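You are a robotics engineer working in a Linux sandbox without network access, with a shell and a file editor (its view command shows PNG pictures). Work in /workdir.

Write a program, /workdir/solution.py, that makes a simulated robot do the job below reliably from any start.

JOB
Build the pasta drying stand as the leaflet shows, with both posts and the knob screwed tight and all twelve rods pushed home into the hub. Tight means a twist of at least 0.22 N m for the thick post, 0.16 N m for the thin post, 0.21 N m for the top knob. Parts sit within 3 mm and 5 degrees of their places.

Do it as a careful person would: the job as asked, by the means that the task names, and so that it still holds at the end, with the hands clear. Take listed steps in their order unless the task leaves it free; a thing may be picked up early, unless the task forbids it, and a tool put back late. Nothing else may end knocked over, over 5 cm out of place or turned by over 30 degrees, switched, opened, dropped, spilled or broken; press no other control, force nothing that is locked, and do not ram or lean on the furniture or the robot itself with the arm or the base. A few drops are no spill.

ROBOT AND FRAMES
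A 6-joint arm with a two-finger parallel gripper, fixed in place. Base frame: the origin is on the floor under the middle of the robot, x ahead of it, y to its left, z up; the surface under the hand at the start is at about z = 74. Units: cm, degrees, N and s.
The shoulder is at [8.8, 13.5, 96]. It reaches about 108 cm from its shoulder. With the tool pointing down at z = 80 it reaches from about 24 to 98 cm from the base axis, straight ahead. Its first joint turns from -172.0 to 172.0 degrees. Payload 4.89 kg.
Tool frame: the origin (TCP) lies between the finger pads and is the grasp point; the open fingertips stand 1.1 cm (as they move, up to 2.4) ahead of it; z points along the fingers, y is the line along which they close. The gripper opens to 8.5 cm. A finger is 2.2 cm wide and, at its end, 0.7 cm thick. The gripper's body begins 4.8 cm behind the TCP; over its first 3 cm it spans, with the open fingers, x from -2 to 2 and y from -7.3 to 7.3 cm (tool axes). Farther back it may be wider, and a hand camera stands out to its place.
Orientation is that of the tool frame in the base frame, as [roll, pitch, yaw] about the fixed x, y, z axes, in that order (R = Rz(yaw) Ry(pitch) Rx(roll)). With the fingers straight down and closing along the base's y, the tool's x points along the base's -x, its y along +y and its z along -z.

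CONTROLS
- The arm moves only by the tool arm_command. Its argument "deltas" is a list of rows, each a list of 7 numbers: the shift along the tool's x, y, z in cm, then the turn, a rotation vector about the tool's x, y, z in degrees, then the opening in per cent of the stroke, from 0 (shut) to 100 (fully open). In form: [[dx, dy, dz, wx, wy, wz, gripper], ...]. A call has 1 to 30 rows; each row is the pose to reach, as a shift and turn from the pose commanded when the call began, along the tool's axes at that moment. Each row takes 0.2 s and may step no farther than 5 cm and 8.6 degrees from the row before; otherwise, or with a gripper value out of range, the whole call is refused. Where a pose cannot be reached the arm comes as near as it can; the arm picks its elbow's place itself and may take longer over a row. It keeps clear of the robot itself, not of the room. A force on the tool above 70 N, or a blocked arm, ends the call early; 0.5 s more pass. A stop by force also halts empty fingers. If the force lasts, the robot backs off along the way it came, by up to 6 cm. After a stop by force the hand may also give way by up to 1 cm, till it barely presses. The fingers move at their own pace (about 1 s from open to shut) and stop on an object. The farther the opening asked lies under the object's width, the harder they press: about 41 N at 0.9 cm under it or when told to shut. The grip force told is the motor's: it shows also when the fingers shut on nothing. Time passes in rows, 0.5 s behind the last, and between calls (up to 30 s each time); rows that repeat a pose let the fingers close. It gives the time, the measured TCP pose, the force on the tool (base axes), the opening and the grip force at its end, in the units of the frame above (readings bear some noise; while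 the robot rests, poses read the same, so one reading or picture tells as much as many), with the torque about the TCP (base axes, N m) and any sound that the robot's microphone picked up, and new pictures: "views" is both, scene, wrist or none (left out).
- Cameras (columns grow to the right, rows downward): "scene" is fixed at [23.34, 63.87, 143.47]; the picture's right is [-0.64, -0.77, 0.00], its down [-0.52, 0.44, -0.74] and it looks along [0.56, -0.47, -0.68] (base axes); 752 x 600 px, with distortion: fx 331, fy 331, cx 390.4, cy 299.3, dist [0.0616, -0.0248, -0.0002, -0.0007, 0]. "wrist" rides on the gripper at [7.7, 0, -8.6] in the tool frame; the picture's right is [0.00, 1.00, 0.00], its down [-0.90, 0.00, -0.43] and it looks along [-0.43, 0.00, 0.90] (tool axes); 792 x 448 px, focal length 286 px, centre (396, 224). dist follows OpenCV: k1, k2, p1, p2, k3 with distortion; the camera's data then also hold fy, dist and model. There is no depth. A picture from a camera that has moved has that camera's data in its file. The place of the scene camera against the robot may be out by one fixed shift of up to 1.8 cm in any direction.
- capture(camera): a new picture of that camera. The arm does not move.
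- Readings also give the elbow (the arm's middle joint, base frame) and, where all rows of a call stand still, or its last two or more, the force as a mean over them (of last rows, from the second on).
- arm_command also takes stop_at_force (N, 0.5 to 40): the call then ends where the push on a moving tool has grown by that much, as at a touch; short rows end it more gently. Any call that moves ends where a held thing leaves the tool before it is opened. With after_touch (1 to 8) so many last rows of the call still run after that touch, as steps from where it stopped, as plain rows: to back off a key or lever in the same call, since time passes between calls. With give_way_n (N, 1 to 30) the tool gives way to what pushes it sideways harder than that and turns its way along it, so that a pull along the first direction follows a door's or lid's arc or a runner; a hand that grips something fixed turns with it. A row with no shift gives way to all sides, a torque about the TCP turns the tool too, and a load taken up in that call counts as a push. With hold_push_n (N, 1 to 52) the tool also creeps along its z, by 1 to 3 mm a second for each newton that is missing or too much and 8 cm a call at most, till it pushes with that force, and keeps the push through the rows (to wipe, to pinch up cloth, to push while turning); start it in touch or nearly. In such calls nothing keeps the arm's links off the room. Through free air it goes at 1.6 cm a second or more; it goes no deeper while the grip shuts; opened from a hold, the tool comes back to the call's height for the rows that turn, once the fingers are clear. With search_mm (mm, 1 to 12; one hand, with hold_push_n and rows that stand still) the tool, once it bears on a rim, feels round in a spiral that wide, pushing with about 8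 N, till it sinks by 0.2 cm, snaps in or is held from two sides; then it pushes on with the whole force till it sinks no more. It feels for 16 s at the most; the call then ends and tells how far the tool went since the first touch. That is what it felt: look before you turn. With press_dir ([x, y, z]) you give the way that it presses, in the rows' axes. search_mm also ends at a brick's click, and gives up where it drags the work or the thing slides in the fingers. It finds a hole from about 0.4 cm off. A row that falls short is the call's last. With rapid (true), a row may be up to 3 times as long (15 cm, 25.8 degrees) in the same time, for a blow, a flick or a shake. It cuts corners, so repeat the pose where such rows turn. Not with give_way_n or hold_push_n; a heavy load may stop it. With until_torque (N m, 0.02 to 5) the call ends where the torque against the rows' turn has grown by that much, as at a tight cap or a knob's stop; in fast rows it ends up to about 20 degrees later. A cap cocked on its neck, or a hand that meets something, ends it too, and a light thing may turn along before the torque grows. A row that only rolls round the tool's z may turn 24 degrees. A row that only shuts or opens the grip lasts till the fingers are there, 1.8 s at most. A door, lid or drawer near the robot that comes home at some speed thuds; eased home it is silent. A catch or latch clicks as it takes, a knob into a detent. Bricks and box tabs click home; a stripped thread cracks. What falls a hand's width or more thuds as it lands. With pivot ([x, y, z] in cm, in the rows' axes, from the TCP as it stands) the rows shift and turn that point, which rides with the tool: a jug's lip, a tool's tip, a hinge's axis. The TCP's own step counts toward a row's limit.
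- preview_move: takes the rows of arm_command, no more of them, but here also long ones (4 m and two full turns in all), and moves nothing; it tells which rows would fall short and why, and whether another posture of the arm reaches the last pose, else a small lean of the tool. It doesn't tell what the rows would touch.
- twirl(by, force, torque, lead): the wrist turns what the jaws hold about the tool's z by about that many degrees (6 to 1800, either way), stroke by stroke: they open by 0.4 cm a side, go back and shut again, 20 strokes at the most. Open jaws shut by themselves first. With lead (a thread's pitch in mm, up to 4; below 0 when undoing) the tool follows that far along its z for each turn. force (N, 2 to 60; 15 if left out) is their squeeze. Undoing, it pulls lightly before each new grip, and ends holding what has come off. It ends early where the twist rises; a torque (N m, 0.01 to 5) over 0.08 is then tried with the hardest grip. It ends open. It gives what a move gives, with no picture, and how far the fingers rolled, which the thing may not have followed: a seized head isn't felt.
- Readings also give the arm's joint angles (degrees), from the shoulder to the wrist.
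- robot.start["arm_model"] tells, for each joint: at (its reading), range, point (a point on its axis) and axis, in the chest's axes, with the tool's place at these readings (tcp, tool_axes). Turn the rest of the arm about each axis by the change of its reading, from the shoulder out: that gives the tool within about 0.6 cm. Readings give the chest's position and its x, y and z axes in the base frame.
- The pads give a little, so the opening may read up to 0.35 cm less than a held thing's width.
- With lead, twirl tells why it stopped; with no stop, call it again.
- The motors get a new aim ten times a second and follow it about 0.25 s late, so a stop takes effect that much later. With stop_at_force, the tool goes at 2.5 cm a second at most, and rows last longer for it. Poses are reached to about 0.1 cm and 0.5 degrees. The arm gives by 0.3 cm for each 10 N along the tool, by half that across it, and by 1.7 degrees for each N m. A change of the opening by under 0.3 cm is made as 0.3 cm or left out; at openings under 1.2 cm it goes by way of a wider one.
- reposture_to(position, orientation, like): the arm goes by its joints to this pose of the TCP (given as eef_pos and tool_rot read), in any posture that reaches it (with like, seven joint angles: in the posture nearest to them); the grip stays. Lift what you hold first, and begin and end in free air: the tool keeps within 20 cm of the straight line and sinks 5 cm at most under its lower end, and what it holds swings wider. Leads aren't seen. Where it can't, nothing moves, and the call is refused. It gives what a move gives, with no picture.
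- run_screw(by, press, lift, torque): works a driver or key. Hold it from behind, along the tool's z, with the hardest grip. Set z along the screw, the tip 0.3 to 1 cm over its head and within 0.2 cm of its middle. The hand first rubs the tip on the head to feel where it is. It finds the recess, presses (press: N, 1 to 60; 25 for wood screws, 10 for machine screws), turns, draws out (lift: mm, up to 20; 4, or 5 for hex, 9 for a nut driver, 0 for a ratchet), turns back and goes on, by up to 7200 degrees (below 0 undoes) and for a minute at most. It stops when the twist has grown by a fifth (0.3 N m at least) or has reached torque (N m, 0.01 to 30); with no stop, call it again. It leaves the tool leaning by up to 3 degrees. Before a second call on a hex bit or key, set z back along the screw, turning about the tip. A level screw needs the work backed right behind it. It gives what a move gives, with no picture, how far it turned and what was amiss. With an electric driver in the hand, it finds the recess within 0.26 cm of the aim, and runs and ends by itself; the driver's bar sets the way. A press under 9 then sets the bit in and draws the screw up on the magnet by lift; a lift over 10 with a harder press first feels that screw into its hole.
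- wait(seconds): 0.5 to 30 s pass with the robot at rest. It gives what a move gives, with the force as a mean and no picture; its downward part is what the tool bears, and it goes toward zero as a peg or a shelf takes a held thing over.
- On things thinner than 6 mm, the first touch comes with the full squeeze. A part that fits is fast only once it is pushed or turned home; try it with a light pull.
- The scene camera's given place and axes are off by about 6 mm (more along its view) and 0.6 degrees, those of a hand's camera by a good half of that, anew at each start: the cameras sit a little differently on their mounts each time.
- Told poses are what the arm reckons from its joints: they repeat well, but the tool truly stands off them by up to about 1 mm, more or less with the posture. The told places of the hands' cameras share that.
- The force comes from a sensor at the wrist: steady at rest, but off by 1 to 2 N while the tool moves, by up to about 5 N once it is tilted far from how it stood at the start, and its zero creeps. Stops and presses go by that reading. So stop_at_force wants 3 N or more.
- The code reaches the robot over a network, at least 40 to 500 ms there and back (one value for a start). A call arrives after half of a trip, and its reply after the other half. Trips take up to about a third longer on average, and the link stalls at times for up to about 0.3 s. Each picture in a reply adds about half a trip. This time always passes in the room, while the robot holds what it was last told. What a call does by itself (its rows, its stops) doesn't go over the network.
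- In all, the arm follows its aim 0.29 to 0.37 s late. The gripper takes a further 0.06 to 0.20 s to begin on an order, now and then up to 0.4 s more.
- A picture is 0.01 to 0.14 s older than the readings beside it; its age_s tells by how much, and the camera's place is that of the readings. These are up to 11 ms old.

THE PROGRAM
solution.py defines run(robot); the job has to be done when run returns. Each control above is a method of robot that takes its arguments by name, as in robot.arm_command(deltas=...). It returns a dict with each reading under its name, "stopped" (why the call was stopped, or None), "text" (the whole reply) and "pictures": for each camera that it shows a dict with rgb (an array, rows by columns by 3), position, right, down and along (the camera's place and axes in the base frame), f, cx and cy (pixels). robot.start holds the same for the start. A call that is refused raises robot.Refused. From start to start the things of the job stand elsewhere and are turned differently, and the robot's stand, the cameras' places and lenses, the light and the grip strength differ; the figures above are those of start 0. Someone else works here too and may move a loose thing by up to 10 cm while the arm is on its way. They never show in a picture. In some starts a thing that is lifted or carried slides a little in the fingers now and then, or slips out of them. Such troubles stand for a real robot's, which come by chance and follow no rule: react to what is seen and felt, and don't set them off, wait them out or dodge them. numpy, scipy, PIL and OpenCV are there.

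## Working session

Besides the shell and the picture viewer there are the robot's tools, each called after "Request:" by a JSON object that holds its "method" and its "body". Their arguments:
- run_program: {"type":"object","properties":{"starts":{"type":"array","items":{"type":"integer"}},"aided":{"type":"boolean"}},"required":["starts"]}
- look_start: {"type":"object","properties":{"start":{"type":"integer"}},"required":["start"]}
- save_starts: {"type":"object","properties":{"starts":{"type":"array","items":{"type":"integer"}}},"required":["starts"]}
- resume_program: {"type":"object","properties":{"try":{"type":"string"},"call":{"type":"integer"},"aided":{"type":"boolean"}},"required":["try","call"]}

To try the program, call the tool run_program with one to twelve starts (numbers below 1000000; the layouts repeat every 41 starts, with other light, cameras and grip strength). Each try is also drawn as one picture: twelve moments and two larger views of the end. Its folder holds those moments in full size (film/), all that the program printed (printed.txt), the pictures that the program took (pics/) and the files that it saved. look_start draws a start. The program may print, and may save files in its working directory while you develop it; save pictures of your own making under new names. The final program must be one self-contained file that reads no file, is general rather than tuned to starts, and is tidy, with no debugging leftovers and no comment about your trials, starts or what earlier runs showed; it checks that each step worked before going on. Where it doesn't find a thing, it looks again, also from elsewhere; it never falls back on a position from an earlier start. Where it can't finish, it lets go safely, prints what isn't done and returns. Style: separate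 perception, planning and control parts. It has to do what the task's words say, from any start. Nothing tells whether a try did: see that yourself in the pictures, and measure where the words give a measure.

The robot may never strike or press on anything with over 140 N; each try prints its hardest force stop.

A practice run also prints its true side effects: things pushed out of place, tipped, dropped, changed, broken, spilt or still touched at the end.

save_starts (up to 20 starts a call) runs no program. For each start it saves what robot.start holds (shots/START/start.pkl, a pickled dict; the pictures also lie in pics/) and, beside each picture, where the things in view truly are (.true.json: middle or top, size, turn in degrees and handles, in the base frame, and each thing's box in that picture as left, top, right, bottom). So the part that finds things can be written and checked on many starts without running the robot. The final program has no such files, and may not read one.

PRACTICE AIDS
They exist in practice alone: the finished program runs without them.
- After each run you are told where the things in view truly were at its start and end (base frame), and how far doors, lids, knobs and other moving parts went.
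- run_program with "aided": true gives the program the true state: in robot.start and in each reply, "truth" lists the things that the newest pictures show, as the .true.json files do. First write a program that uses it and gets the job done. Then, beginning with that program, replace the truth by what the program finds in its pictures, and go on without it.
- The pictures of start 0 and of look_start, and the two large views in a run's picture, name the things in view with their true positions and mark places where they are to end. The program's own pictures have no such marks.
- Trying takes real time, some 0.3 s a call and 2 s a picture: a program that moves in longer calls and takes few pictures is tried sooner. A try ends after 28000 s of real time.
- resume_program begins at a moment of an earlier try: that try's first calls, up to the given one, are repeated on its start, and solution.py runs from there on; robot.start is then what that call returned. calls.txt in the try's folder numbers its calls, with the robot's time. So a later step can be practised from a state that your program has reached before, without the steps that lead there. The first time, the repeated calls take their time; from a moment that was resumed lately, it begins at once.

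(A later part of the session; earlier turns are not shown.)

View /workdir/dev/out.png

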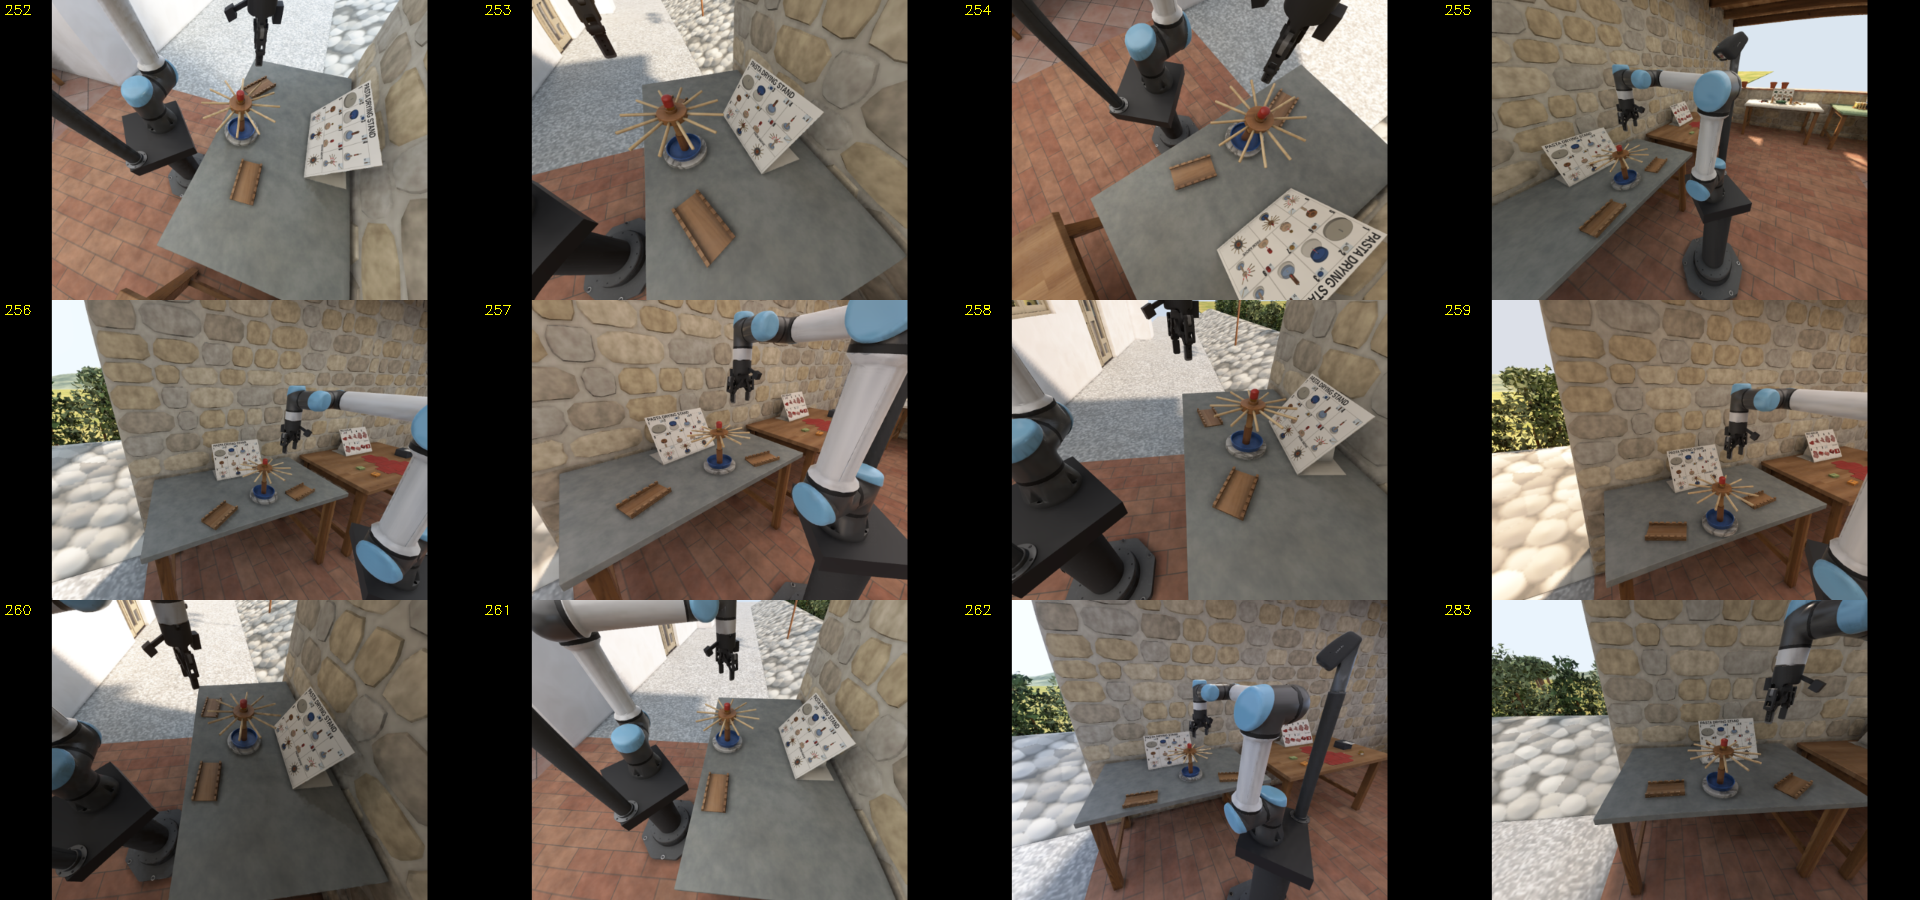

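View /workdir/dev/o.png

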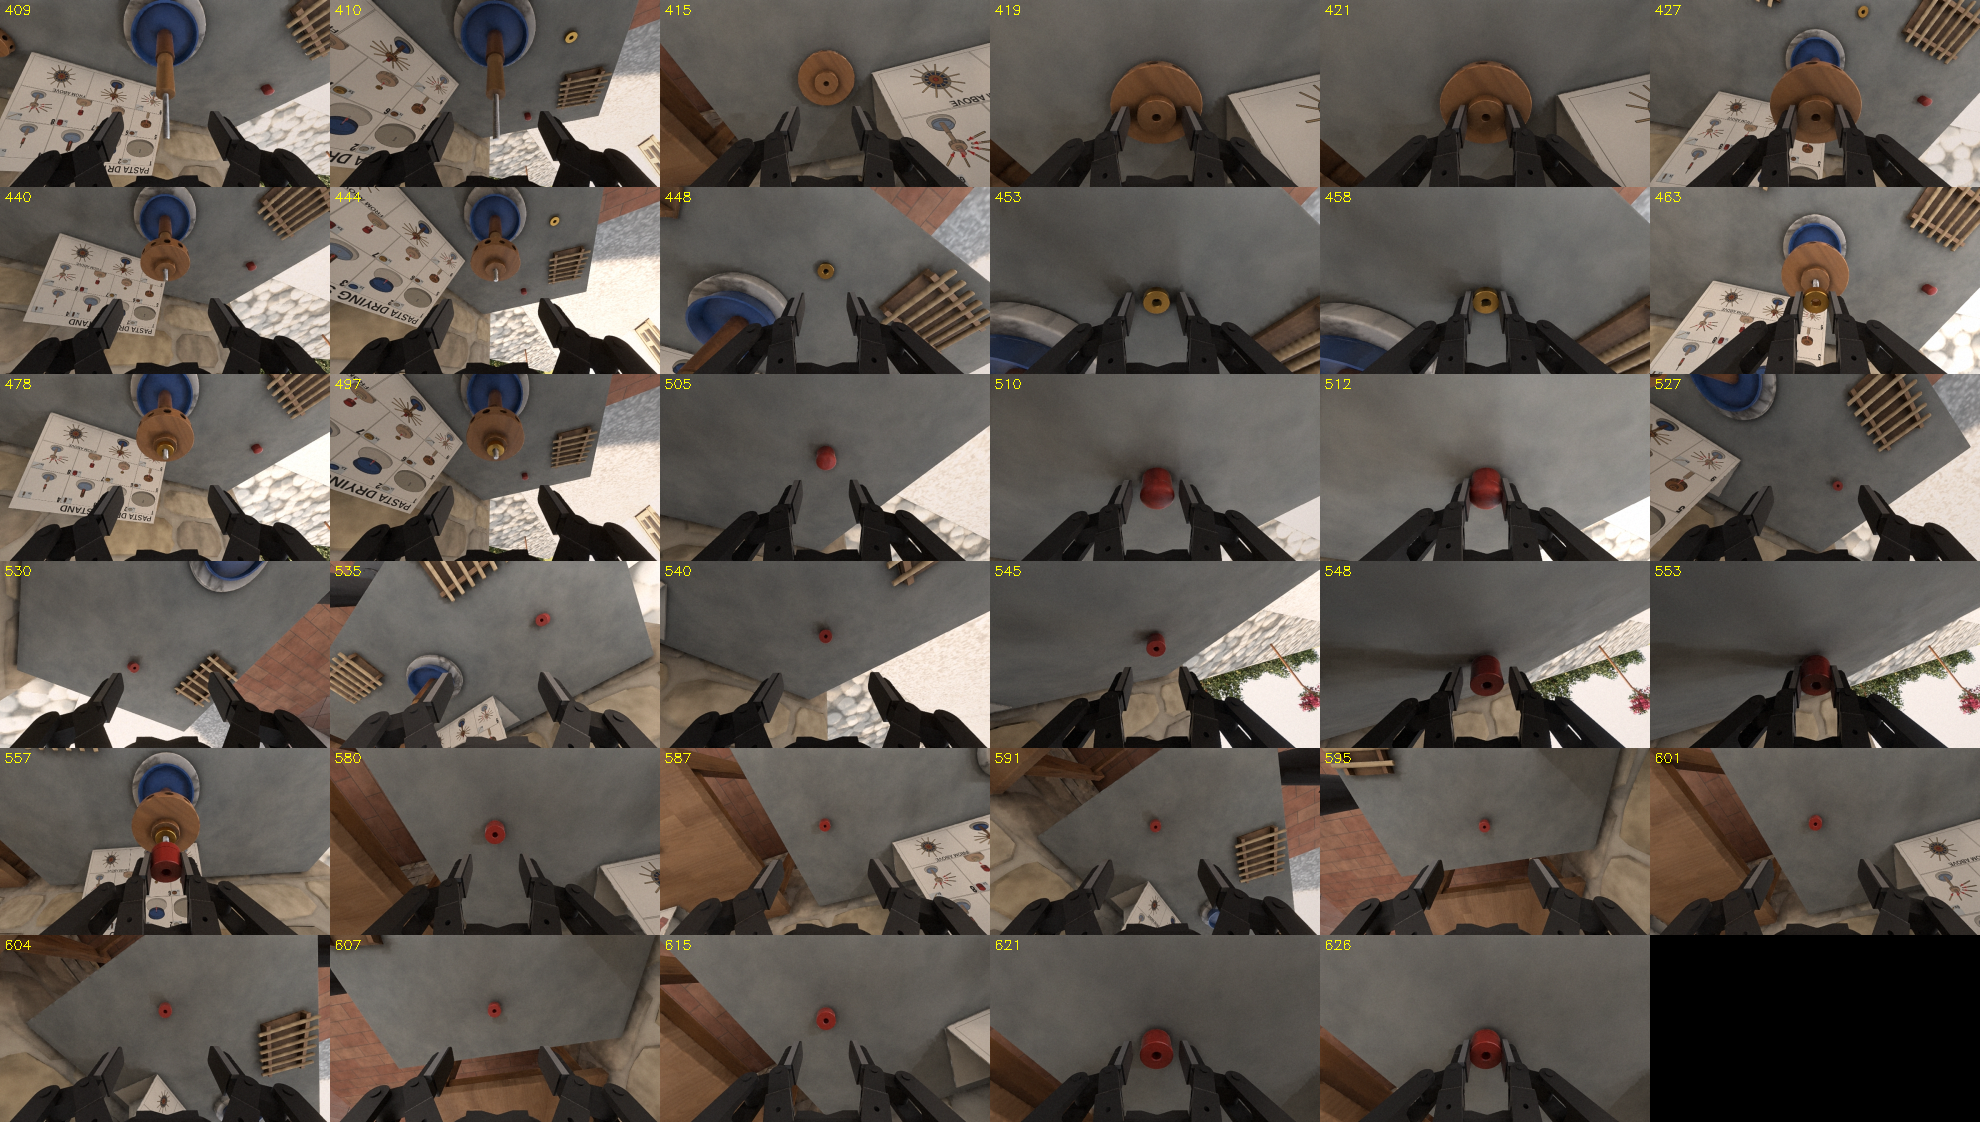

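```bash
cd /workdir; ls; wc -l src/*.py solution.py; cat build.sh drop.sh; cat src/00_head.py src/10_parts.py
```

```text
__pycache__
build.sh
dev
drop.sh
pics
runs
shots
solution.py
src
start0
   149 src/00_head.py
   174 src/10_parts.py
   532 src/20_perception.py
   435 src/30_planning.py
   142 src/40_control.py
   767 src/50_job.py
  2199 solution.py
  4398 total
#!/bin/bash
cd /workdir; cat src/[0-9]*.py > solution.py
if [ "$1" != final ]; then cat dev/hook.py >> solution.py; echo "_STOP='$1'" >> solution.py; fi
python3 -m py_compile solution.py
#!/bin/bash
cd /workdir; ./build.sh all; cat dev/drop.py >> solution.py; echo "_PARTS='$1'; _ROUNDS=($2); _LAST=$3" >> solution.py; python3 -m py_compile solution.py
"""Builds the pasta drying stand with one arm and its wrist camera.

Sections: geometry, parts, perception, planning, control, job.
Units are cm, degrees, N and N m; places are in the robot's base frame.
"""
from copy import copy
from dataclasses import dataclass, replace
from functools import partial
from itertools import product

import cv2
import numpy as np
from scipy.ndimage import gaussian_filter1d, map_coordinates
from scipy.spatial import KDTree
from scipy.spatial.transform import Rotation

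# =============================================================================
# Geometry
# =============================================================================

X, Y, Z = np.eye(3)
norm = np.linalg.norm


def unit(v):
    return v / np.maximum(norm(v, axis=-1, keepdims=True), 1e-9)


def dot(a, b):
    return np.sum(a * b, axis=-1)


def flat(v):
    """The horizontal part of a vector."""
    return v * [1, 1, 0]


def heading(degrees):
    """Horizontal unit vectors at the given azimuths."""
    a = np.radians(degrees)
    return np.stack([np.cos(a), np.sin(a), np.zeros_like(a)], axis=-1)


def azimuth(v):
    return np.degrees(np.arctan2(v[..., 1], v[..., 0]))


def wrap(degrees):
    return (degrees + 180) % 360 - 180


def angle(a, b):
    return np.degrees(np.arccos(np.clip(dot(unit(a), unit(b)), -1, 1)))


def turn(vector):
    """Rotation matrix of a rotation vector in degrees."""
    return Rotation.from_rotvec(np.asarray(vector, float), degrees=True).as_matrix()


def turn_vector(matrix):
    return Rotation.from_matrix(matrix).as_rotvec(degrees=True)


def swing(a, b):
    """The smallest rotation that takes direction a to direction b."""
    return turn(unit(np.cross(a, b)) * angle(a, b))


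def across(axis):
    """Two unit vectors at right angles to an axis and to each other."""
    u = unit(np.cross(axis, np.where(abs(axis[..., 2:]) < 0.9, Z, X)))
    return u, np.cross(axis, u)


@dataclass(frozen=True, eq=False)
class Pose:
    p: np.ndarray
    R: np.ndarray

    def __matmul__(self, other):
        return Pose(self.world(other.p), self.R @ other.R)

    def world(self, points):
        return points @ self.R.T + self.p

    def local(self, points):
        return (points - self.p) @ self.R

    def inverse(self):
        return Pose(-self.p @ self.R, self.R.T)

    def shifted(self, by):
        return Pose(self.p + by, self.R)


def small_motion(x):
    """The pose of a shift and a rotation vector."""
    return Pose(x[:3], turn(x[3:]))


def pointing_down(yaw, lean=0.0):
    """Tool orientation whose -x heads along yaw, the fingers leaning that way by lean."""
    return turn(Z * yaw) @ turn(-Y * lean) @ np.diag([-1.0, 1.0, -1.0])


@dataclass(frozen=True, eq=False)
class Solid:
    """A box, or a cylinder about its own z, given by its middle and half sizes."""
    pose: Pose
    half: np.ndarray
    round: bool = False
    bore: float = 0.0     # the inner radius of a ring, or half the gap along x between two slabs

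    def coordinates(self, points):
        """The x, y and z of points in the solid's frame, along the first axis."""
        return np.tensordot(self.pose.R, points - self.pose.p, (0, -1))

    def distance(self, points):
        x, y, z = abs(self.coordinates(points))
        spans = (np.sqrt(x * x + y * y), z) if self.round else (x, y, z)
        q = np.array([span - half for span, half in zip(spans, self.half[-len(spans):])])
        if self.bore:
            q[0] = np.maximum(q[0], self.bore - spans[0])
        return np.sqrt(np.sum(np.maximum(q, 0) ** 2, axis=0)) + np.minimum(q.max(axis=0), 0)

    def hides(self, eye, points):
        """Whether the line of sight from the eye to each of a list of points passes through the solid."""
        start, half = self.coordinates(eye)[:, None], self.half[:, None] - 0.04
        way = self.coordinates(points) - start + 1e-9
        middle, span = -start / way, abs(half / way)
        enter, leave = (middle - span).max(axis=0), (middle + span).min(axis=0)
        if self.round:
            a, b = way[0] ** 2 + way[1] ** 2, way[0] * start[0] + way[1] * start[1]
            root = np.sqrt(np.maximum(b * b - a * (start[0] ** 2 + start[1] ** 2 - half[0] ** 2), 0))
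            enter, leave = np.maximum(enter, (-b - root) / a), np.minimum(leave, (root - b) / a)
        return np.maximum(enter, 0) < np.minimum(leave, 1)


def box(frame, x, y, z):
    """A box spanning the given ranges in a frame."""
    spans = np.array([x, y, z], float)
    return Solid(Pose(frame.world(spans.mean(axis=1)), frame.R), abs(np.diff(spans)[:, 0]) / 2)


def upright(place, yaw=0.0):
    return Pose(np.asarray(place, float), turn(Z * yaw))


# =============================================================================
# Parts
# =============================================================================

TABLE = 74.0
TABLE_SIZE = (72.0, 130.0)
STUD_RADIUS = 0.4
PITCH = 0.125
RODS = 12


@dataclass(frozen=True, eq=False)
class Part:
    """A turned part. Heights count from its bottom face along its axis."""
    name: str
    colour: str
    lumps: tuple          # convex profiles of (height, radius), the main body first
    seat: float = 0.0     # where the next part rests on it
    stud: float = 0.0     # where its stud ends
    hole: tuple = ()      # (height, radius) of a bore seen from above
    twist: float = 0.0    # the torque at which it counts as tight
    thread: float = 0.0   # how far it sinks as it is screwed down
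    count: int = 1

    @property
    def length(self):
        return self.lumps[0][-1][0]

    @property
    def radius(self):
        return max(r for _, r in self.lumps[0])

    def rise(self, axis):
        """How high the main body's middle is over its lowest point, with the axis in a given direction."""
        return self.radius * norm(flat(axis)) + self.length / 2 * abs(axis[2])


FOOT = Part("marble foot", "white", (((0, 9.5), (2.0, 9.5), (2.2, 9.3)),), seat=2.2, stud=4.4)
DISH = Part("flour dish", "blue", (((0, 6.95), (2.4, 7.47)),), seat=0.4, hole=(0.4, 0.46))
THICK = Part("thick post", "walnut", (((0, 1.8), (9.0, 1.8)),), seat=9.0, stud=10.8, twist=0.22, thread=0.5)
THIN = Part("thin post", "wood", (((0, 1.4), (8.5, 1.4)),), seat=8.5, stud=14.7, twist=0.16, thread=0.5)
HUB = Part("rod hub", "wood", (((0, 4.93), (2.4, 4.93)), ((2.4, 2.0), (3.6, 2.0))),
           seat=3.6, hole=(3.6, 0.45))
COLLAR = Part("brass collar", "brass", (((0, 1.4), (1.0, 1.4)),), seat=1.0)
KNOB = Part("top knob", "red", (((0, 1.57), (2.4, 1.63), (2.75, 1.53), (3.05, 1.22), (3.3, 0.7), (3.4, 0.1)),),
            twist=0.21, thread=0.75)
ROD = Part("drying rod", "beige", (((0, 0.5), (15.0, 0.5)),), count=RODS)
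STACK = (FOOT, DISH, THICK, THIN, HUB, COLLAR, KNOB)

DISH_SLOPE = 12.5        # of its wall, from upright
DISH_INSIDE = 6.6        # its inner radius
ROD_FACET = 22.5         # a rod that is rolled by other than whole facets settles askew in its hole
REST_HEIGHT = 2.1        # a rod's axis over the table while it lies in its rest
REST_DEPTH = 1.5         # and over the rest's bottom
REST_RAILS = (4.4, 5.6)  # the rails' inner and outer faces from the rest's middle
HOLE_HEIGHT = 1.2        # the hub's side holes over its bottom face
HOLE_BOTTOM = 2.6        # their inner ends from the hub's axis
HOLE_RADIUS = 0.57
HOLE_DEPTH = HUB.radius - HOLE_BOTTOM
STROKE = 8.5             # the gripper's full opening
PADS = Pose(Z * 1.3, np.eye(3))     # where the pads bear on a part, in the tool frame
LEAFLET_WIDTH, LEAFLET_SLANT, LEAFLET_LEAN, LEAFLET_DEPTH = 42.0, 30.6, 30.0, 19.3


def level(part):
    """The height of a part's bottom face in the finished stand."""
    return TABLE + sum(p.seat for p in STACK[:STACK.index(part)])


def stud_end(part):
    """The height of the stud's end over which a part goes."""
    return max(level(below) + below.stud for below in STACK[:STACK.index(part)])


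@dataclass(frozen=True, eq=False)
class Thing:
    """A part at a place: the middle of its bottom face and the direction of its axis."""
    part: Part
    base: np.ndarray
    axis: np.ndarray

    @staticmethod
    def about(part, centre, axis):
        return Thing(part, centre - axis * part.length / 2, axis)

    @property
    def centre(self):
        return self.at(self.part.length / 2)

    @property
    def frame(self):
        return Pose(self.base, np.column_stack([*across(self.axis), self.axis]))

    @property
    def lying(self):
        return self.part is ROD or abs(self.axis[2]) < 0.6

    @property
    def cradled(self):
        """Whether this is a rod that lies level in the notches of a rest."""
        return self.part is ROD and all(abs(self.at(h)[2] - TABLE - REST_HEIGHT) < 0.25 for h in (0, ROD.length))

    @property
    def overturned(self):
        return self.part is HUB and self.axis[2] < 0

    def at(self, height):
        return self.base + self.axis * height

    def moved(self, pose):
        return Thing(self.part, pose.world(self.base), pose.R @ self.axis)

    def slid(self, by):
        return replace(self, base=self.at(by))

    def reversed(self):
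        return Thing.about(self.part, self.centre, -self.axis)

    def apart(self, other):
        """The greater of the distances between the two things' ends."""
        return max(norm(self.at(h) - other.at(h)) for h in (0, self.part.length))

    def shell(self):
        """Points spread over the surface."""
        circle = heading(np.arange(0, 360, 15 if self.part.radius > 3 else 60))
        return np.vstack([s.pose.world(circle * s.half[0] + Z * h) for s in self.solids()
                          for h in np.linspace(-s.half[2], s.half[2], int(s.half[2]) + 2)])

    def solids(self):
        spans = [(lump[0][0], lump[-1][0], max(r for _, r in lump)) for lump in self.part.lumps]
        if self.part.stud:
            spans.append((self.part.length, self.part.stud, STUD_RADIUS))
        R = self.frame.R
        return [Solid(Pose(self.at((low + high) / 2), R), np.array([r, r, (high - low) / 2]), True)
                for low, high, r in spans]


def solids_of(things):
    return [solid for thing in things for solid in thing.solids()]


def obstacles_of(things):
    """The solids of things, with the dish's inside left free."""
    return [replace(solid, bore=DISH_INSIDE * (thing.part is DISH)) for thing in things for solid in thing.solids()]


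def fingertip(opening):
    """How far the fingertips stand ahead of the TCP."""
    return 2.4 - 1.3 * (opening / STROKE) ** 2.5


def finger_boxes(opening):
    """Spans (x, y, z) in the tool frame of the pads, the fingers' backs and their links."""
    y, tip = opening / 2, fingertip(opening)
    side = [((-1.12, 1.12), (y, y + 0.75), (tip - 3.9, tip)),
            ((-1.12, 1.12), (y + 0.6, y + 1.5), (tip - 5.0, tip - 1.9)),
            ((-1.6, 1.6), (y + 0.1, min(y + 4.7, 7.3)), (tip - 8.5, tip - 4.6))]
    return side + [(x, (-far, -near), z) for x, (near, far), z in side]


def from_edge(table, points):
    """How far inside the table's edges the points are."""
    return (np.array(TABLE_SIZE) / 2 - abs(table.local(points)[..., :2])).min(axis=-1)


def leaflet_solids(frame):
    """The sheet and its back leg; the frame lies on the sheet's lower edge, x pointing back."""
    width = (-LEAFLET_WIDTH / 2, LEAFLET_WIDTH / 2)
    sheet = frame @ Pose(np.zeros(3), turn(Y * LEAFLET_LEAN))
    ridge = frame.local(sheet.world(Z * LEAFLET_SLANT))
    return [box(sheet, (0, 3), width, (0, LEAFLET_SLANT - 0.5)),
            box(frame, (ridge[0] - 0.5, LEAFLET_DEPTH), width, (0, ridge[2]))]
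```

```bash
cd /workdir; cat src/50_job.py | head -c 29000
```

```text
# =============================================================================
# Job
# =============================================================================

ATTEMPTS = 6
ROD_NUDGES = ((0, 0), (0, 0.15), (0, -0.15), (0.2, 0), (-0.2, 0))     # sideways and up


class Stuck(Exception):
    """The job cannot be finished."""


class Scene:
    """What is known of the table and the things on it."""

    def __init__(self):
        self.fixed = list(BODY)
        self.rests = []
        self.table = None
        self.loose = []
        self.foot = None
        self.built = [FOOT]
        self.tight = set()
        self.phase = None      # the azimuth of the hub's first hole
        self.filled = set()

    def set_table(self, table):
        self.table = table
        deep, wide = np.array(TABLE_SIZE) / 2
        self.fixed.append(box(table, (deep, deep + 50), (-wide - 100, wide + 100), (-TABLE, 150)))

    def add(self, thing):
        self.loose.append(thing)
        if thing.cradled:
            cradle = upright(thing.centre, azimuth(thing.axis))
            self.rests.append(box(cradle, (-REST_RAILS[1], REST_RAILS[1]), (-2.7, 2.7), (-REST_HEIGHT, 0.1)))

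    def forget(self, thing):
        self.loose = [other for other in self.loose if other is not thing]

    def take_off(self, part):
        self.built.remove(part)
        self.tight.discard(part)

    def all(self, part):
        return [thing for thing in self.loose if thing.part is part]

    def neighbours(self, thing):
        """The loose parts of the stack that lie close to a thing, the nearest first."""
        gaps = {other: norm(other.centre - thing.centre) for other in self.loose if other.part not in (thing.part, ROD)}
        return sorted((other for other in gaps if gaps[other] < 15), key=gaps.get)

    def mounted(self, part):
        return Thing(part, flat(self.foot) + Z * level(part), Z)

    def rod_in(self, hole):
        out = heading(self.phase + hole * 360 / RODS)
        return Thing(ROD, self.mounted(HUB).at(HOLE_HEIGHT) + out * HOLE_BOTTOM, out)

    def stand(self):
        if self.foot is None:
            return []
        stack = [self.mounted(part).slid(0 if part in self.tight else part.thread) for part in self.built]
        return stack + [self.rod_in(hole) for hole in self.filled]

    def above(self, part):
        """The solids of the stand that come after a part."""
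        return solids_of(self.stand()[STACK.index(part) + 1:])

    def in_rest(self, thing):
        return any(rest.distance(thing.centre) < 1 for rest in self.rests)

    def rails(self):
        return [replace(rest, bore=REST_RAILS[0]) for rest in self.rests]

    def furniture(self, thing):
        """The solids other than parts. For a thing that lies in a rest, only the rails count."""
        return self.fixed + (self.rails() if thing and self.in_rest(thing) else self.rests)

    def solids(self, but=None):
        """All that stands in the way, but for a thing."""
        things = [thing for thing in self.loose if thing is not but] + self.stand()
        return self.furniture(but) + obstacles_of(things)

    def solids_for(self, thing):
        """The solids, but for a thing, as they will stand when its turn comes."""
        if thing.part is ROD:
            return self.solids(thing)
        count = STACK.index(thing.part)
        things = [other for other in self.loose if other.part not in STACK[:count + 1]]
        return self.furniture(thing) + obstacles_of(things + list(map(self.mounted, STACK[:count])))

    def explains(self, rod):
        """Whether what looks like a loose rod runs along a known rod or along a rest's rail."""
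        spine = rod.at(np.linspace(0, ROD.length, 9)[:, None])
        doubles = [(other.solids(), 0.4) for other in self.all(ROD)]
        doubles += [(self.rod_in(hole).solids(), 1.5) for hole in self.filled]
        doubles += [(self.rails(), 0.4)] * bool(self.rests)
        return any(np.median(np.min([solid.distance(spine) for solid in solids], axis=0)) < gap
                   for solids, gap in doubles)

    def screens(self, part):
        """The things that can hide a part."""
        return self.fixed + self.above(DISH) + solids_of(t for t in self.loose if t.part not in (part, ROD))

    def area(self, near=None, reach=80.0, rests=True, overhang=1.0):
        """Points on the table top, all over it or near a place, with or without those under the rod rests."""
        points = grid(self.table.p if near is None else near, reach, 0.5)
        points = points[from_edge(self.table, points) > -overhang]
        for rest in [] if rests else self.rests:
            points = points[rest.distance(points) > 0.1]
        return points

    def floors(self, near):
        """The heights over the table at which a part may have come to rest, anywhere or near a place."""
        heights = [0, REST_HEIGHT - ROD.radius]
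        if near is not None and norm(flat(near - self.foot)) < 30:
            heights += [level(THICK) - TABLE, FOOT.seat + DISH.length]
            heights += [level(HUB) + HUB.length - TABLE] * (HUB in self.built)
            heights += [level(HUB) + HOLE_HEIGHT + ROD.radius - TABLE] * bool(self.filled)
        return heights

    def roomy_spots(self, but):
        return roomy_spots(self.area()[::7], self.table, self.solids(but))

    def missing(self):
        """What is left to do, in words."""
        steps = [f"{part.name} not on" for part in STACK if part not in self.built]
        steps += [f"{part.name} not tight" for part in self.built if part.twist and part not in self.tight]
        return steps + [f"{RODS - len(self.filled)} rods not home"] * (len(self.filled) < RODS)


@dataclass
class Load:
    """A part in the hand, in the tool frame, as it was taken up and as it is now."""
    grasp: Grasp
    taken: Thing
    seemed: Thing        # how the camera alone placed it then
    agreement: float     # how well the picture bore it out then
    now: Thing


class Builder:
    def __init__(self, robot):
        self.camera = Camera()
        self.arm = Arm(robot, self.camera)
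        self.scene = Scene()
        self.load = None
        self.hole = None     # the hole that is being filled
        self.failed = []     # tool poses at which a grasp has failed

    def target(self, part):
        return self.scene.rod_in(self.hole) if part is ROD else self.scene.mounted(part)

    # ---- getting about ------------------------------------------------------

    def go(self, goal, opening=None):
        """Takes the hand, and what it holds, to a pose by a free way. The fingers narrow first and widen last."""
        arm, scene = self.arm, self.scene
        held = self.load and self.load.now
        corners = route(arm.aim, goal, arm.width, scene.solids(), scene.table, held)
        if corners is None:
            raise Mishap("there is no free way")
        arm.opening = min(arm.opening, opening or STROKE)
        arm.travel(corners, 3.5 if held else 4.5)
        if norm(arm.pose.p - goal.p) > 1.5:
            raise Mishap("the arm fell short")
        if opening and opening > arm.opening:
            arm.grip(opening)

    def draw_back(self):
        """Takes the open fingers straight off whatever is between them."""
        out = way_out(self.arm.aim, self.arm.width, self.scene.solids())
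        if out:
            self.arm.travel([out], 2)

    def past_load(self, view):
        """The same picture, but known to be partly hidden by the held part."""
        view = copy(view)
        view.hand = view.hand + (self.load.now.moved(view.tool).solids() if self.load else [])
        return view

    def look_from(self, poses, most):
        """Pictures from some of the poses, skipping those that can't be reached."""
        views = []
        for pose in poses:
            try:
                self.go(pose, None if self.load else STROKE)
            except Mishap:
                if self.load:
                    self.check_grip()
                continue
            views.append(self.past_load(self.arm.look()))
            if len(views) == most:
                break
        return views

    def look_over(self, place, sides, radius):
        """Pictures from high up, at some angles to either side of a place's bearing."""
        return self.look_from([overview(azimuth(place - BASE_AXIS) + side, radius) for side in sides], len(sides))

    def look_at(self, target, distance, most, leans=(0, 15, 30), apart=70, screens=()):
        """Pictures of a place from different sides."""
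        poses = []
        for pose in viewpoints(target, distance, leans, self.scene.solids(), screens, self.load and self.load.now):
            if all(angle(flat(pose.R[:, 0]), flat(other.R[:, 0])) > apart for other in poses):
                poses.append(pose)
        return self.look_from(poses, most)

    def look_closely(self, target, distance, most, **options):
        views = self.look_at(target, distance, most, **options) or self.look_at(target, distance + 12, most)
        if not views:
            raise Mishap("no viewpoint can be reached")
        return views

    # ---- finding things -----------------------------------------------------

    def survey(self):
        """Finds the table, the leaflet, the foot and the loose parts."""
        arm, scene = self.arm, self.scene
        start = arm.aim.p
        arm.travel([Pose(flat(start) + Z * max(start[2], TABLE + 40), arm.aim.R)])
        views = self.look_over(start, (0,), 55)
        self.camera.tint = views[0].table[1:]
        views += self.look_over(start, (25, -30), 55)
        middle = find_table(views, start).p
        views += self.look_over(middle, (-32, -5, 25), 44)
        scene.set_table(find_table(views, middle))
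        views += self.look_over(scene.table.p, (-37, -14, 11, 33), 78)
        leaflet = find_leaflet(views, scene.table, scene.area()[::4])
        if leaflet is None:
            views += self.look_over(scene.table.p, (40, 20, 0, -20, -40), 42)
            leaflet = find_leaflet(views, scene.table, scene.area()[::2])
        if leaflet is None:
            raise Stuck("the leaflet was not found")
        room = scene.fixed
        scene.fixed = room + leaflet_solids(leaflet)
        views += self.locate_foot(views)
        scene.fixed = room + leaflet_solids(measure_leaflet(views, leaflet))
        for part in (ROD, *STACK[1:]):
            floors = scene.floors(None) if part is ROD else [0]
            for thing in find_parts(views, part, scene.area(rests=False), scene.screens(part), part.count, floors):
                scene.add(thing)
        for part in (*STACK[1:], ROD):
            while len(scene.all(part)) < part.count:
                self.seek(part)

    def locate_foot(self, views):
        """Measures the foot, and the camera's mount by it, from close by. Gives those pictures."""
        scene = self.scene
        for _ in range(3):
            for foot in candidates(views, FOOT, scene.area()[::3], solids=scene.fixed, most=2):
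                close = self.look_closely(foot.at(FOOT.length), 30, 3)
                for some in (close, close + views):
                    foot, = calibrate(self.camera, some, [foot], scene.fixed)
                if fit(close, foot, ON_TABLE, scene.fixed, reach=0.4)[1] > 0.5:
                    scene.foot = foot.base
                    return close
                self.camera.error = np.zeros(6)
            views = self.look_over(scene.table.p, (35, 10, -15, -40), 62)
        raise Stuck("the marble foot was not found")

    def seek(self, part, near=None):
        """Looks for a part that isn't where it was, first near a place, then all over the table."""
        scene = self.scene
        rounds = [(lambda: self.look_at(flat(near) + Z * TABLE, 38, 3), near, 25)] * (near is not None)
        rounds += [(lambda: self.look_over(scene.table.p, (50, 20, -10, -40), 50), None, 80),
                   (lambda: self.look_over(scene.table.p, (-37, -14, 11, 33), 78), None, 80),
                   (lambda: self.look_at(scene.foot, 32, 4, leans=(35, 20)), scene.foot, 30)]
        views = []
        for look, middle, reach in rounds:
            views += look()
            for rough in self.strays(views, part, middle, reach):
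                close = self.look_at(rough.centre, 30, 3, leans=(0, 20, 35), screens=scene.screens(part))
                for thing in self.strays(views + close, part, rough.centre, 6):
                    scene.add(thing)
                    return thing
        raise Stuck(f"the {part.name} was not found")

    def strays(self, views, part, near, reach):
        """Parts of a kind that the pictures show within reach of a place, and that are not known yet."""
        if not views:
            return []
        scene, most = self.scene, RODS + 2 if part is ROD else 1
        area = scene.area(near, reach, overhang=part.length / 2 + 1)
        things = find_parts(views, part, area, scene.screens(part), most, scene.floors(near), fallen=True)
        return [thing for thing in things if not (part is ROD and scene.explains(thing))]

    def stand_in_place(self, view):
        """Whether a picture agrees with where the stand is taken to be."""
        scene = self.scene
        base = scene.mounted(DISH if DISH in scene.built else FOOT)
        screens = scene.fixed + scene.above(base.part)
        if len(find_edges(view, base, 0.1, screens).points) < 25:
            return True
        seen, support = fit([view], base, ON_TABLE, screens)
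        return support > 0.35 and seen.apart(base) < 0.6

    def locate_stand(self):
        """Finds the stand again, in case it was moved."""
        scene = self.scene
        base = scene.mounted(DISH if DISH in scene.built else FOOT)
        views = self.look_closely(base.centre, 42, 3)
        seen, support = fit(views, base, ON_TABLE, scene.fixed + scene.above(base.part))
        if support < 0.4 or seen.apart(base) > 0.6:
            guesses = candidates(views, base.part, scene.area(base.base, 15), base.base[2] - TABLE, most=3)
            seen, support = max((fit(views, guess, ON_TABLE) for guess in guesses or [base]), key=lambda f: f[1])
        if support < 0.4:
            raise Mishap("the stand is out of sight")
        if seen.apart(base) > 0.3:
            scene.foot = flat(seen.base) + Z * TABLE

    def measure_holes(self):
        scene = self.scene
        views = self.look_closely(scene.mounted(HUB).centre, 22, 2, leans=(30, 40), apart=30)
        hub, support = fit(views, scene.mounted(HUB), ON_TABLE, scene.above(HUB), reach=0.5)
        scene.phase = hole_phase(views, hub, scene.above(HUB))
        if scene.phase is None or support < 0.4:
            self.locate_stand()
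            raise Mishap("the hub's holes cannot be made out")
        scene.foot = flat(hub.base) + Z * TABLE

    def inspect(self, place):
        """Looks for a part at its place in the stand. Gives it as it is seen, or None."""
        views = self.look_closely(place.centre, 18 + 1.5 * place.part.radius, 2, leans=(25, 35, 10), apart=30)
        seen, support = fit_mounted(views, place, self.scene.screens(ROD) if place.part is ROD else ())
        return seen if support > 0.45 else None

    def resight(self, thing, view, least):
        """Measures a loose thing anew. Gives None, and forgets it, if it has less support than the least."""
        scene = self.scene
        seen, support = fit_loose(view, thing, scene.screens(thing.part))
        scene.forget(thing)
        if support < least:
            return None
        if seen.lying and seen.part.stud:
            seen = right_way_round([view], seen)
        scene.loose.append(seen)
        return seen

    # ---- taking and holding -------------------------------------------------

    def plan(self, thing, place=None):
        """A grasp with which a thing can be set into the stand or, if one is given, at a place on the table."""
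        scene, target = self.scene, place or self.target(thing.part)
        return plan_transfer(thing, target, LIFT if place else lead_of(target), scene.solids(thing), self.failed)

    def take(self, thing, place=None):
        """Grips a thing in such a way that it can be set at its place."""
        arm, scene, part = self.arm, self.scene, thing.part
        for least in (0.55, 0.55, 0.45, 0.35, 0.35, 0.35):     # each search that finds it again adds to the trust
            grasp = self.plan(thing, place)
            if grasp is None:
                raise Mishap(f"the {part.name} is out of reach")
            self.go(backed_off(grasp.pose, STANDOFF), grasp.opening)
            seen = self.resight(thing, arm.look(), least)
            if seen and seen.apart(thing) < 0.8:
                break
            thing = seen or self.seek(part, thing.centre)
        else:
            raise Mishap(f"the {part.name} does not stay put")
        grasp = grasp.carried_to(seen if seen.axis @ grasp.thing.axis > 0 else seen.reversed())
        arm.travel([backed_off(grasp.pose, STANDOFF - 2)])
        arm.feel([(backed_off(grasp.pose, 1), 0.5), (grasp.pose, 0.25)], 5)
        there, support = fit_loose(arm.look(), grasp.thing, scene.screens(part))
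        scene.forget(seen)
        blocked = arm.leant or norm(arm.pose.p - grasp.pose.p) > 0.4
        if blocked or support < 0.3 or there.apart(grasp.thing) > 0.6:
            self.failed += [grasp.pose] * bool(blocked)
            arm.travel([backed_off(grasp.pose, STANDOFF)])
            self.seek(part, thing.centre)
            raise Mishap(f"the {part.name} is not between the fingers")
        arm.grip(0)
        if thing.overturned:
            arm.travel([arm.aim.shifted(LIFT)], 1)
        view = arm.look()
        if part is DISH or thing.overturned:
            taken = seemed = fit_held(view, grasp.held)
        else:
            taken = fit([view], there, ON_TABLE, scene.screens(part), reach=0.4)[0].moved(view.tool.inverse())
            seemed = fit_held(view, taken)
        self.load = Load(grasp, taken, seemed, held_agreement(view, taken), taken)
        self.failed += [grasp.pose] * (not self.holds())
        self.check_grip()

    def pick(self, thing, place=None):
        self.take(thing, place)
        self.arm.travel([self.arm.aim.shifted(LIFT)], 1.5)

    def holds(self):
        return -0.45 < self.arm.width - self.load.grasp.width < 0.4 and self.arm.width > 0.2

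    def check_grip(self):
        if not self.holds():
            raise Mishap(f"the {self.load.now.part.name} is not in the hand")

    def check_load(self, view):
        """Measures how the held part has slid in the fingers. Gives how far since the last look."""
        load, last = self.load, self.load.now
        self.check_grip()
        if held_agreement(view, last) > load.agreement - 0.15:
            return 0.0
        seems = refit_held(view, load.seemed)
        if seems is None:
            raise Mishap(f"the {last.part.name} cannot be made out in the hand")
        load.now = Thing(seems.part, load.taken.base + seems.base - load.seemed.base,
                         unit(load.taken.axis + seems.axis - load.seemed.axis))
        return load.now.apart(last)

    def bringing(self, target):
        """The tool pose, turned as little as may be, that has the held part at a target."""
        held, turns = self.load.now, self.arm.aim.R
        R = swing(turns @ held.axis, target.axis) @ turns
        return Pose(target.base - R @ held.base, R)

    def placing(self, target, lead):
        """The best tool pose that has the held part at a target; or None."""
        load = self.load
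        plan = plan_placing(load.grasp, load.now, target, lead, self.scene.solids(target))
        return plan and plan[1]

    def hover(self, target, lead):
        """Brings the held part to a step before a target. Gives the tool pose at the target."""
        self.check_grip()
        pose = self.placing(target, lead)
        if pose is None:
            raise Mishap(f"the {target.part.name} cannot reach its place as it is held")
        self.go(pose.shifted(lead))
        return pose

    def present(self):
        """Brings the held part just before its place in the stand and gives the picture from there."""
        part, located = self.load.now.part, False
        for _ in range(ATTEMPTS):
            self.hover(self.target(part), lead_of(self.target(part)))
            view = self.arm.look()
            if self.check_load(view) > 0.6:
                continue
            if located or self.stand_in_place(self.past_load(view)):
                return view
            self.locate_stand()
            located = True
        raise Mishap(f"the {part.name} keeps sliding in the fingers")

    def release(self, back=LET_GO):
        arm = self.arm
        arm.grip(self.load.grasp.opening)
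        self.load = None
        arm.travel([backed_off(arm.aim, back)], 2)

    def set_down(self, place):
        """Lowers the held part at a place till it touches, and leaves it there."""
        pose = self.hover(place, LIFT)
        self.arm.feel([(pose.shifted(Z * 1.0), 0.4), (pose.shifted(-Z * 0.5), 0.15)], 4)
        self.check_grip()
        self.scene.loose.append(place)
        self.release(STANDOFF)

    def put_back(self):
        """Sets the held part down: a rod, if it can, where it was taken from; any other at a roomy place."""
        thing = self.load.grasp.thing
        roomy = laid_at(thing, self.scene.roomy_spots(thing))
        for place in [thing, *roomy] if thing.part is ROD else [*roomy, thing]:
            if self.placing(place, LIFT):
                return self.set_down(place)
        raise Stuck(f"the {thing.part.name} cannot be set down")

    def shift(self, thing, limit=np.inf):
        """Moves a thing to a roomy place, if that is easy enough. Tells whether it did."""
        scene, part = self.scene, thing.part
        place = plan_shift(thing, self.target(part), scene.roomy_spots(thing), scene.solids(thing),
                           scene.solids_for(thing), limit)
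        if place:
            self.pick(thing, place)
            self.set_down(place)
        return bool(place)

    def make_handy(self, part):
        """Moves a part, or those that are in its way, if it would be hard to mount from where it lies."""
        scene, target = self.scene, self.scene.mounted(part)
        for _ in range(ATTEMPTS):
            thing = (scene.all(part) or [self.seek(part)])[0]
            direct = plan_transfer(thing, target, lead_of(target), scene.solids_for(thing))
            if direct and direct.cost > (36 if thing.lying else 15) and part is not DISH:
                self.shift(thing, direct.cost - 5)
            if direct or self.shift(thing):
                return
            if not any(map(self.shift, scene.neighbours(thing))):
                break
        raise Stuck(f"the {part.name} is out of reach")

    # ---- the stack ----------------------------------------------------------

    def mount(self, part):
        """Sets a part on the stand, screws it tight if it has a thread, and checks how it sits."""
        scene = self.scene
        if part not in scene.built:
            self.put_on(part)
        if part.twist and part not in scene.tight:
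            self.screw(part)
        seen = self.inspect(scene.mounted(part))
        if seen is None:
            scene.take_off(part)
            raise Mishap(f"the {part.name} is not on the stand")
        if seen.base[2] > level(part) + 0.35:
            scene.tight.discard(part)
            raise Mishap(f"the {part.name} sits too high")

    def put_on(self, part):
        """Takes a part and lowers it over the stud on top of the stand."""
        arm, scene = self.arm, self.scene
        self.make_handy(part)
        self.pick(scene.all(part)[0])
        self.present()
        seated, stud = self.bringing(scene.mounted(part)), stud_end(part) - level(part)
        leeway = 0.75 if part is COLLAR else 0.35     # leaning fingers reach past the thin collar and land first

        def height():
            self.check_grip()
            return arm.pose.p[2] - seated.p[2]

        arm.travel([seated.shifted(Z * (stud + HOVER - 0.5))], 1)
        arm.feel([(seated.shifted(Z * (stud - 0.5)), 0.2)], 4)
        for bound in (height() > stud - 0.4, True, True, True):
            if bound:
                arm.search(-Z, 6)
            if height() > stud - 0.4:
                break
            down = Pose(flat(arm.aim.p) + Z * (seated.p[2] + part.thread), seated.R)
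            legs = [(down.shifted(Z * 0.5), 0.4)] * int(height() > part.thread + 0.7)
            arm.feel(legs + [(down.shifted(-Z * 0.7), 0.15)], 4)
            if height() < part.thread + leeway:
                scene.built.append(part)
                self.release()
                return
        arm.travel([arm.aim.shifted(Z * (stud + HOVER - height()))], 1)
        raise Mishap(f"the {part.name} did not go over the stud")

    def screw(self, part):
        """Runs a threaded part down stroke by stroke and tightens it."""
        arm, scene, width = self.arm, self.scene, 2 * part.radius
        place = scene.mounted(part).at(part.length + {THICK: 0.2, THIN: 2.1, KNOB: -0.6}[part])
        lowest, pinch = place[2] - 0.6, 0.35
        start = Pose(place, rolled(place, -Z, np.array(-160.0)))
        before = way_out(start, width + 1.4, scene.solids())
        if before is None:
            raise Stuck(f"the {part.name} cannot be reached from above")
        self.go(before, width + 1.4)
        arm.feel([(start, 0.5)], 5)
        for _ in range(14):
            unloaded = arm.force
            arm.grip(width - pinch)
            if arm.squeeze < 12:
                pinch += 0.3
                arm.grip(width - pinch)
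            if arm.squeeze < 12 or abs(arm.width - width) > 0.5:
                scene.take_off(part)
                raise Mishap(f"the {part.name} is not on its stud")
            arm.give_way(unloaded)
            place = arm.aim.p
            resists = arm.spin(160 - arm.roll, 0.6 * part.twist)
            if not resists:
                arm.give_way(unloaded)
                place = flat(arm.aim.p) + Z * max(arm.aim.p[2], lowest)
            arm.grip(width + 1.0)
            if resists:
                arm.roll_to(-70, place)
                twist = self.tighten(part)
                if twist > 1.1 * part.twist:
                    print(f"The {part.name} is tight at {twist:.2f} N m.")
                    scene.tight.add(part)
                    self.draw_back()
                    return
            arm.roll_to(-160, place)
        raise Stuck(f"the {part.name} does not get tight")

    def tighten(self, part):
        """Turns on with a harder and harder grip, whose slip limits the twist. Gives the twist reached."""
        arm, width = self.arm, 2 * part.radius
        unloaded, zero = arm.force, arm.twist
        for squeeze in (0.6, 0.85, 1.3, 1.3):
            arm.grip(width - squeeze)
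            twists = []
            for _ in range(4):
                arm.give_way(unloaded)
                twists.append(arm.wrench(6) - zero)
            twist = np.mean(sorted(twists)[-2:])
            if not 0.3 < twist / part.twist < 1.35:
                break
        arm.grip(width + 1.4)
        return twist

    # ---- the rods -----------------------------------------------------------

    def fill(self, count):
        """Sets rods in till so many are home."""
        while len(self.scene.filled) < count:
            self.pick(self.choose_rod())
            self.insert_rod()

    def choose_rod(self):
        """Gives a stray rod, else the one nearest the stand, and chooses a hole next in the row for it.

        Holes at the limit of reach come first, and those whose rods would hang over loose ones last.
        """
        scene = self.scene
        rods = sorted(scene.all(ROD) or [self.seek(ROD)], key=lambda rod: (rod.cradled, norm(rod.centre - scene.foot)))
        holes = {(hole + side) % RODS for hole in scene.filled for side in (1, -1)} - scene.filled or range(RODS)

        def rank(hole):
            end = flat(scene.rod_in(hole).at(ROD.length))
            crowding = sum(np.exp(-norm(end - flat(rod.centre)) / 5) for rod in rods)
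            return crowding - 0.1 * max(norm(end - BASE_AXIS) - 95, 0)

        for last_resort, rod in product((False, True), rods):
            for self.hole in sorted(holes, key=rank):
                if self.plan(rod):
                    return rod
            if (last_resort or not scene.in_rest(rod)) and self.shift(rod):
                return scene.loose[-1]
        raise Stuck("no rod can be brought to the next hole")

    def line_up(self):
        """Brings the held rod before its hole. Gives the tool pose at which it will be home."""
        for _ in range(3):
            view, target = self.present(), self.target(ROD)
            left = np.cross(Z, target.axis)
            aside = hole_offset(view, target.at(HOLE_DEPTH), targe
```

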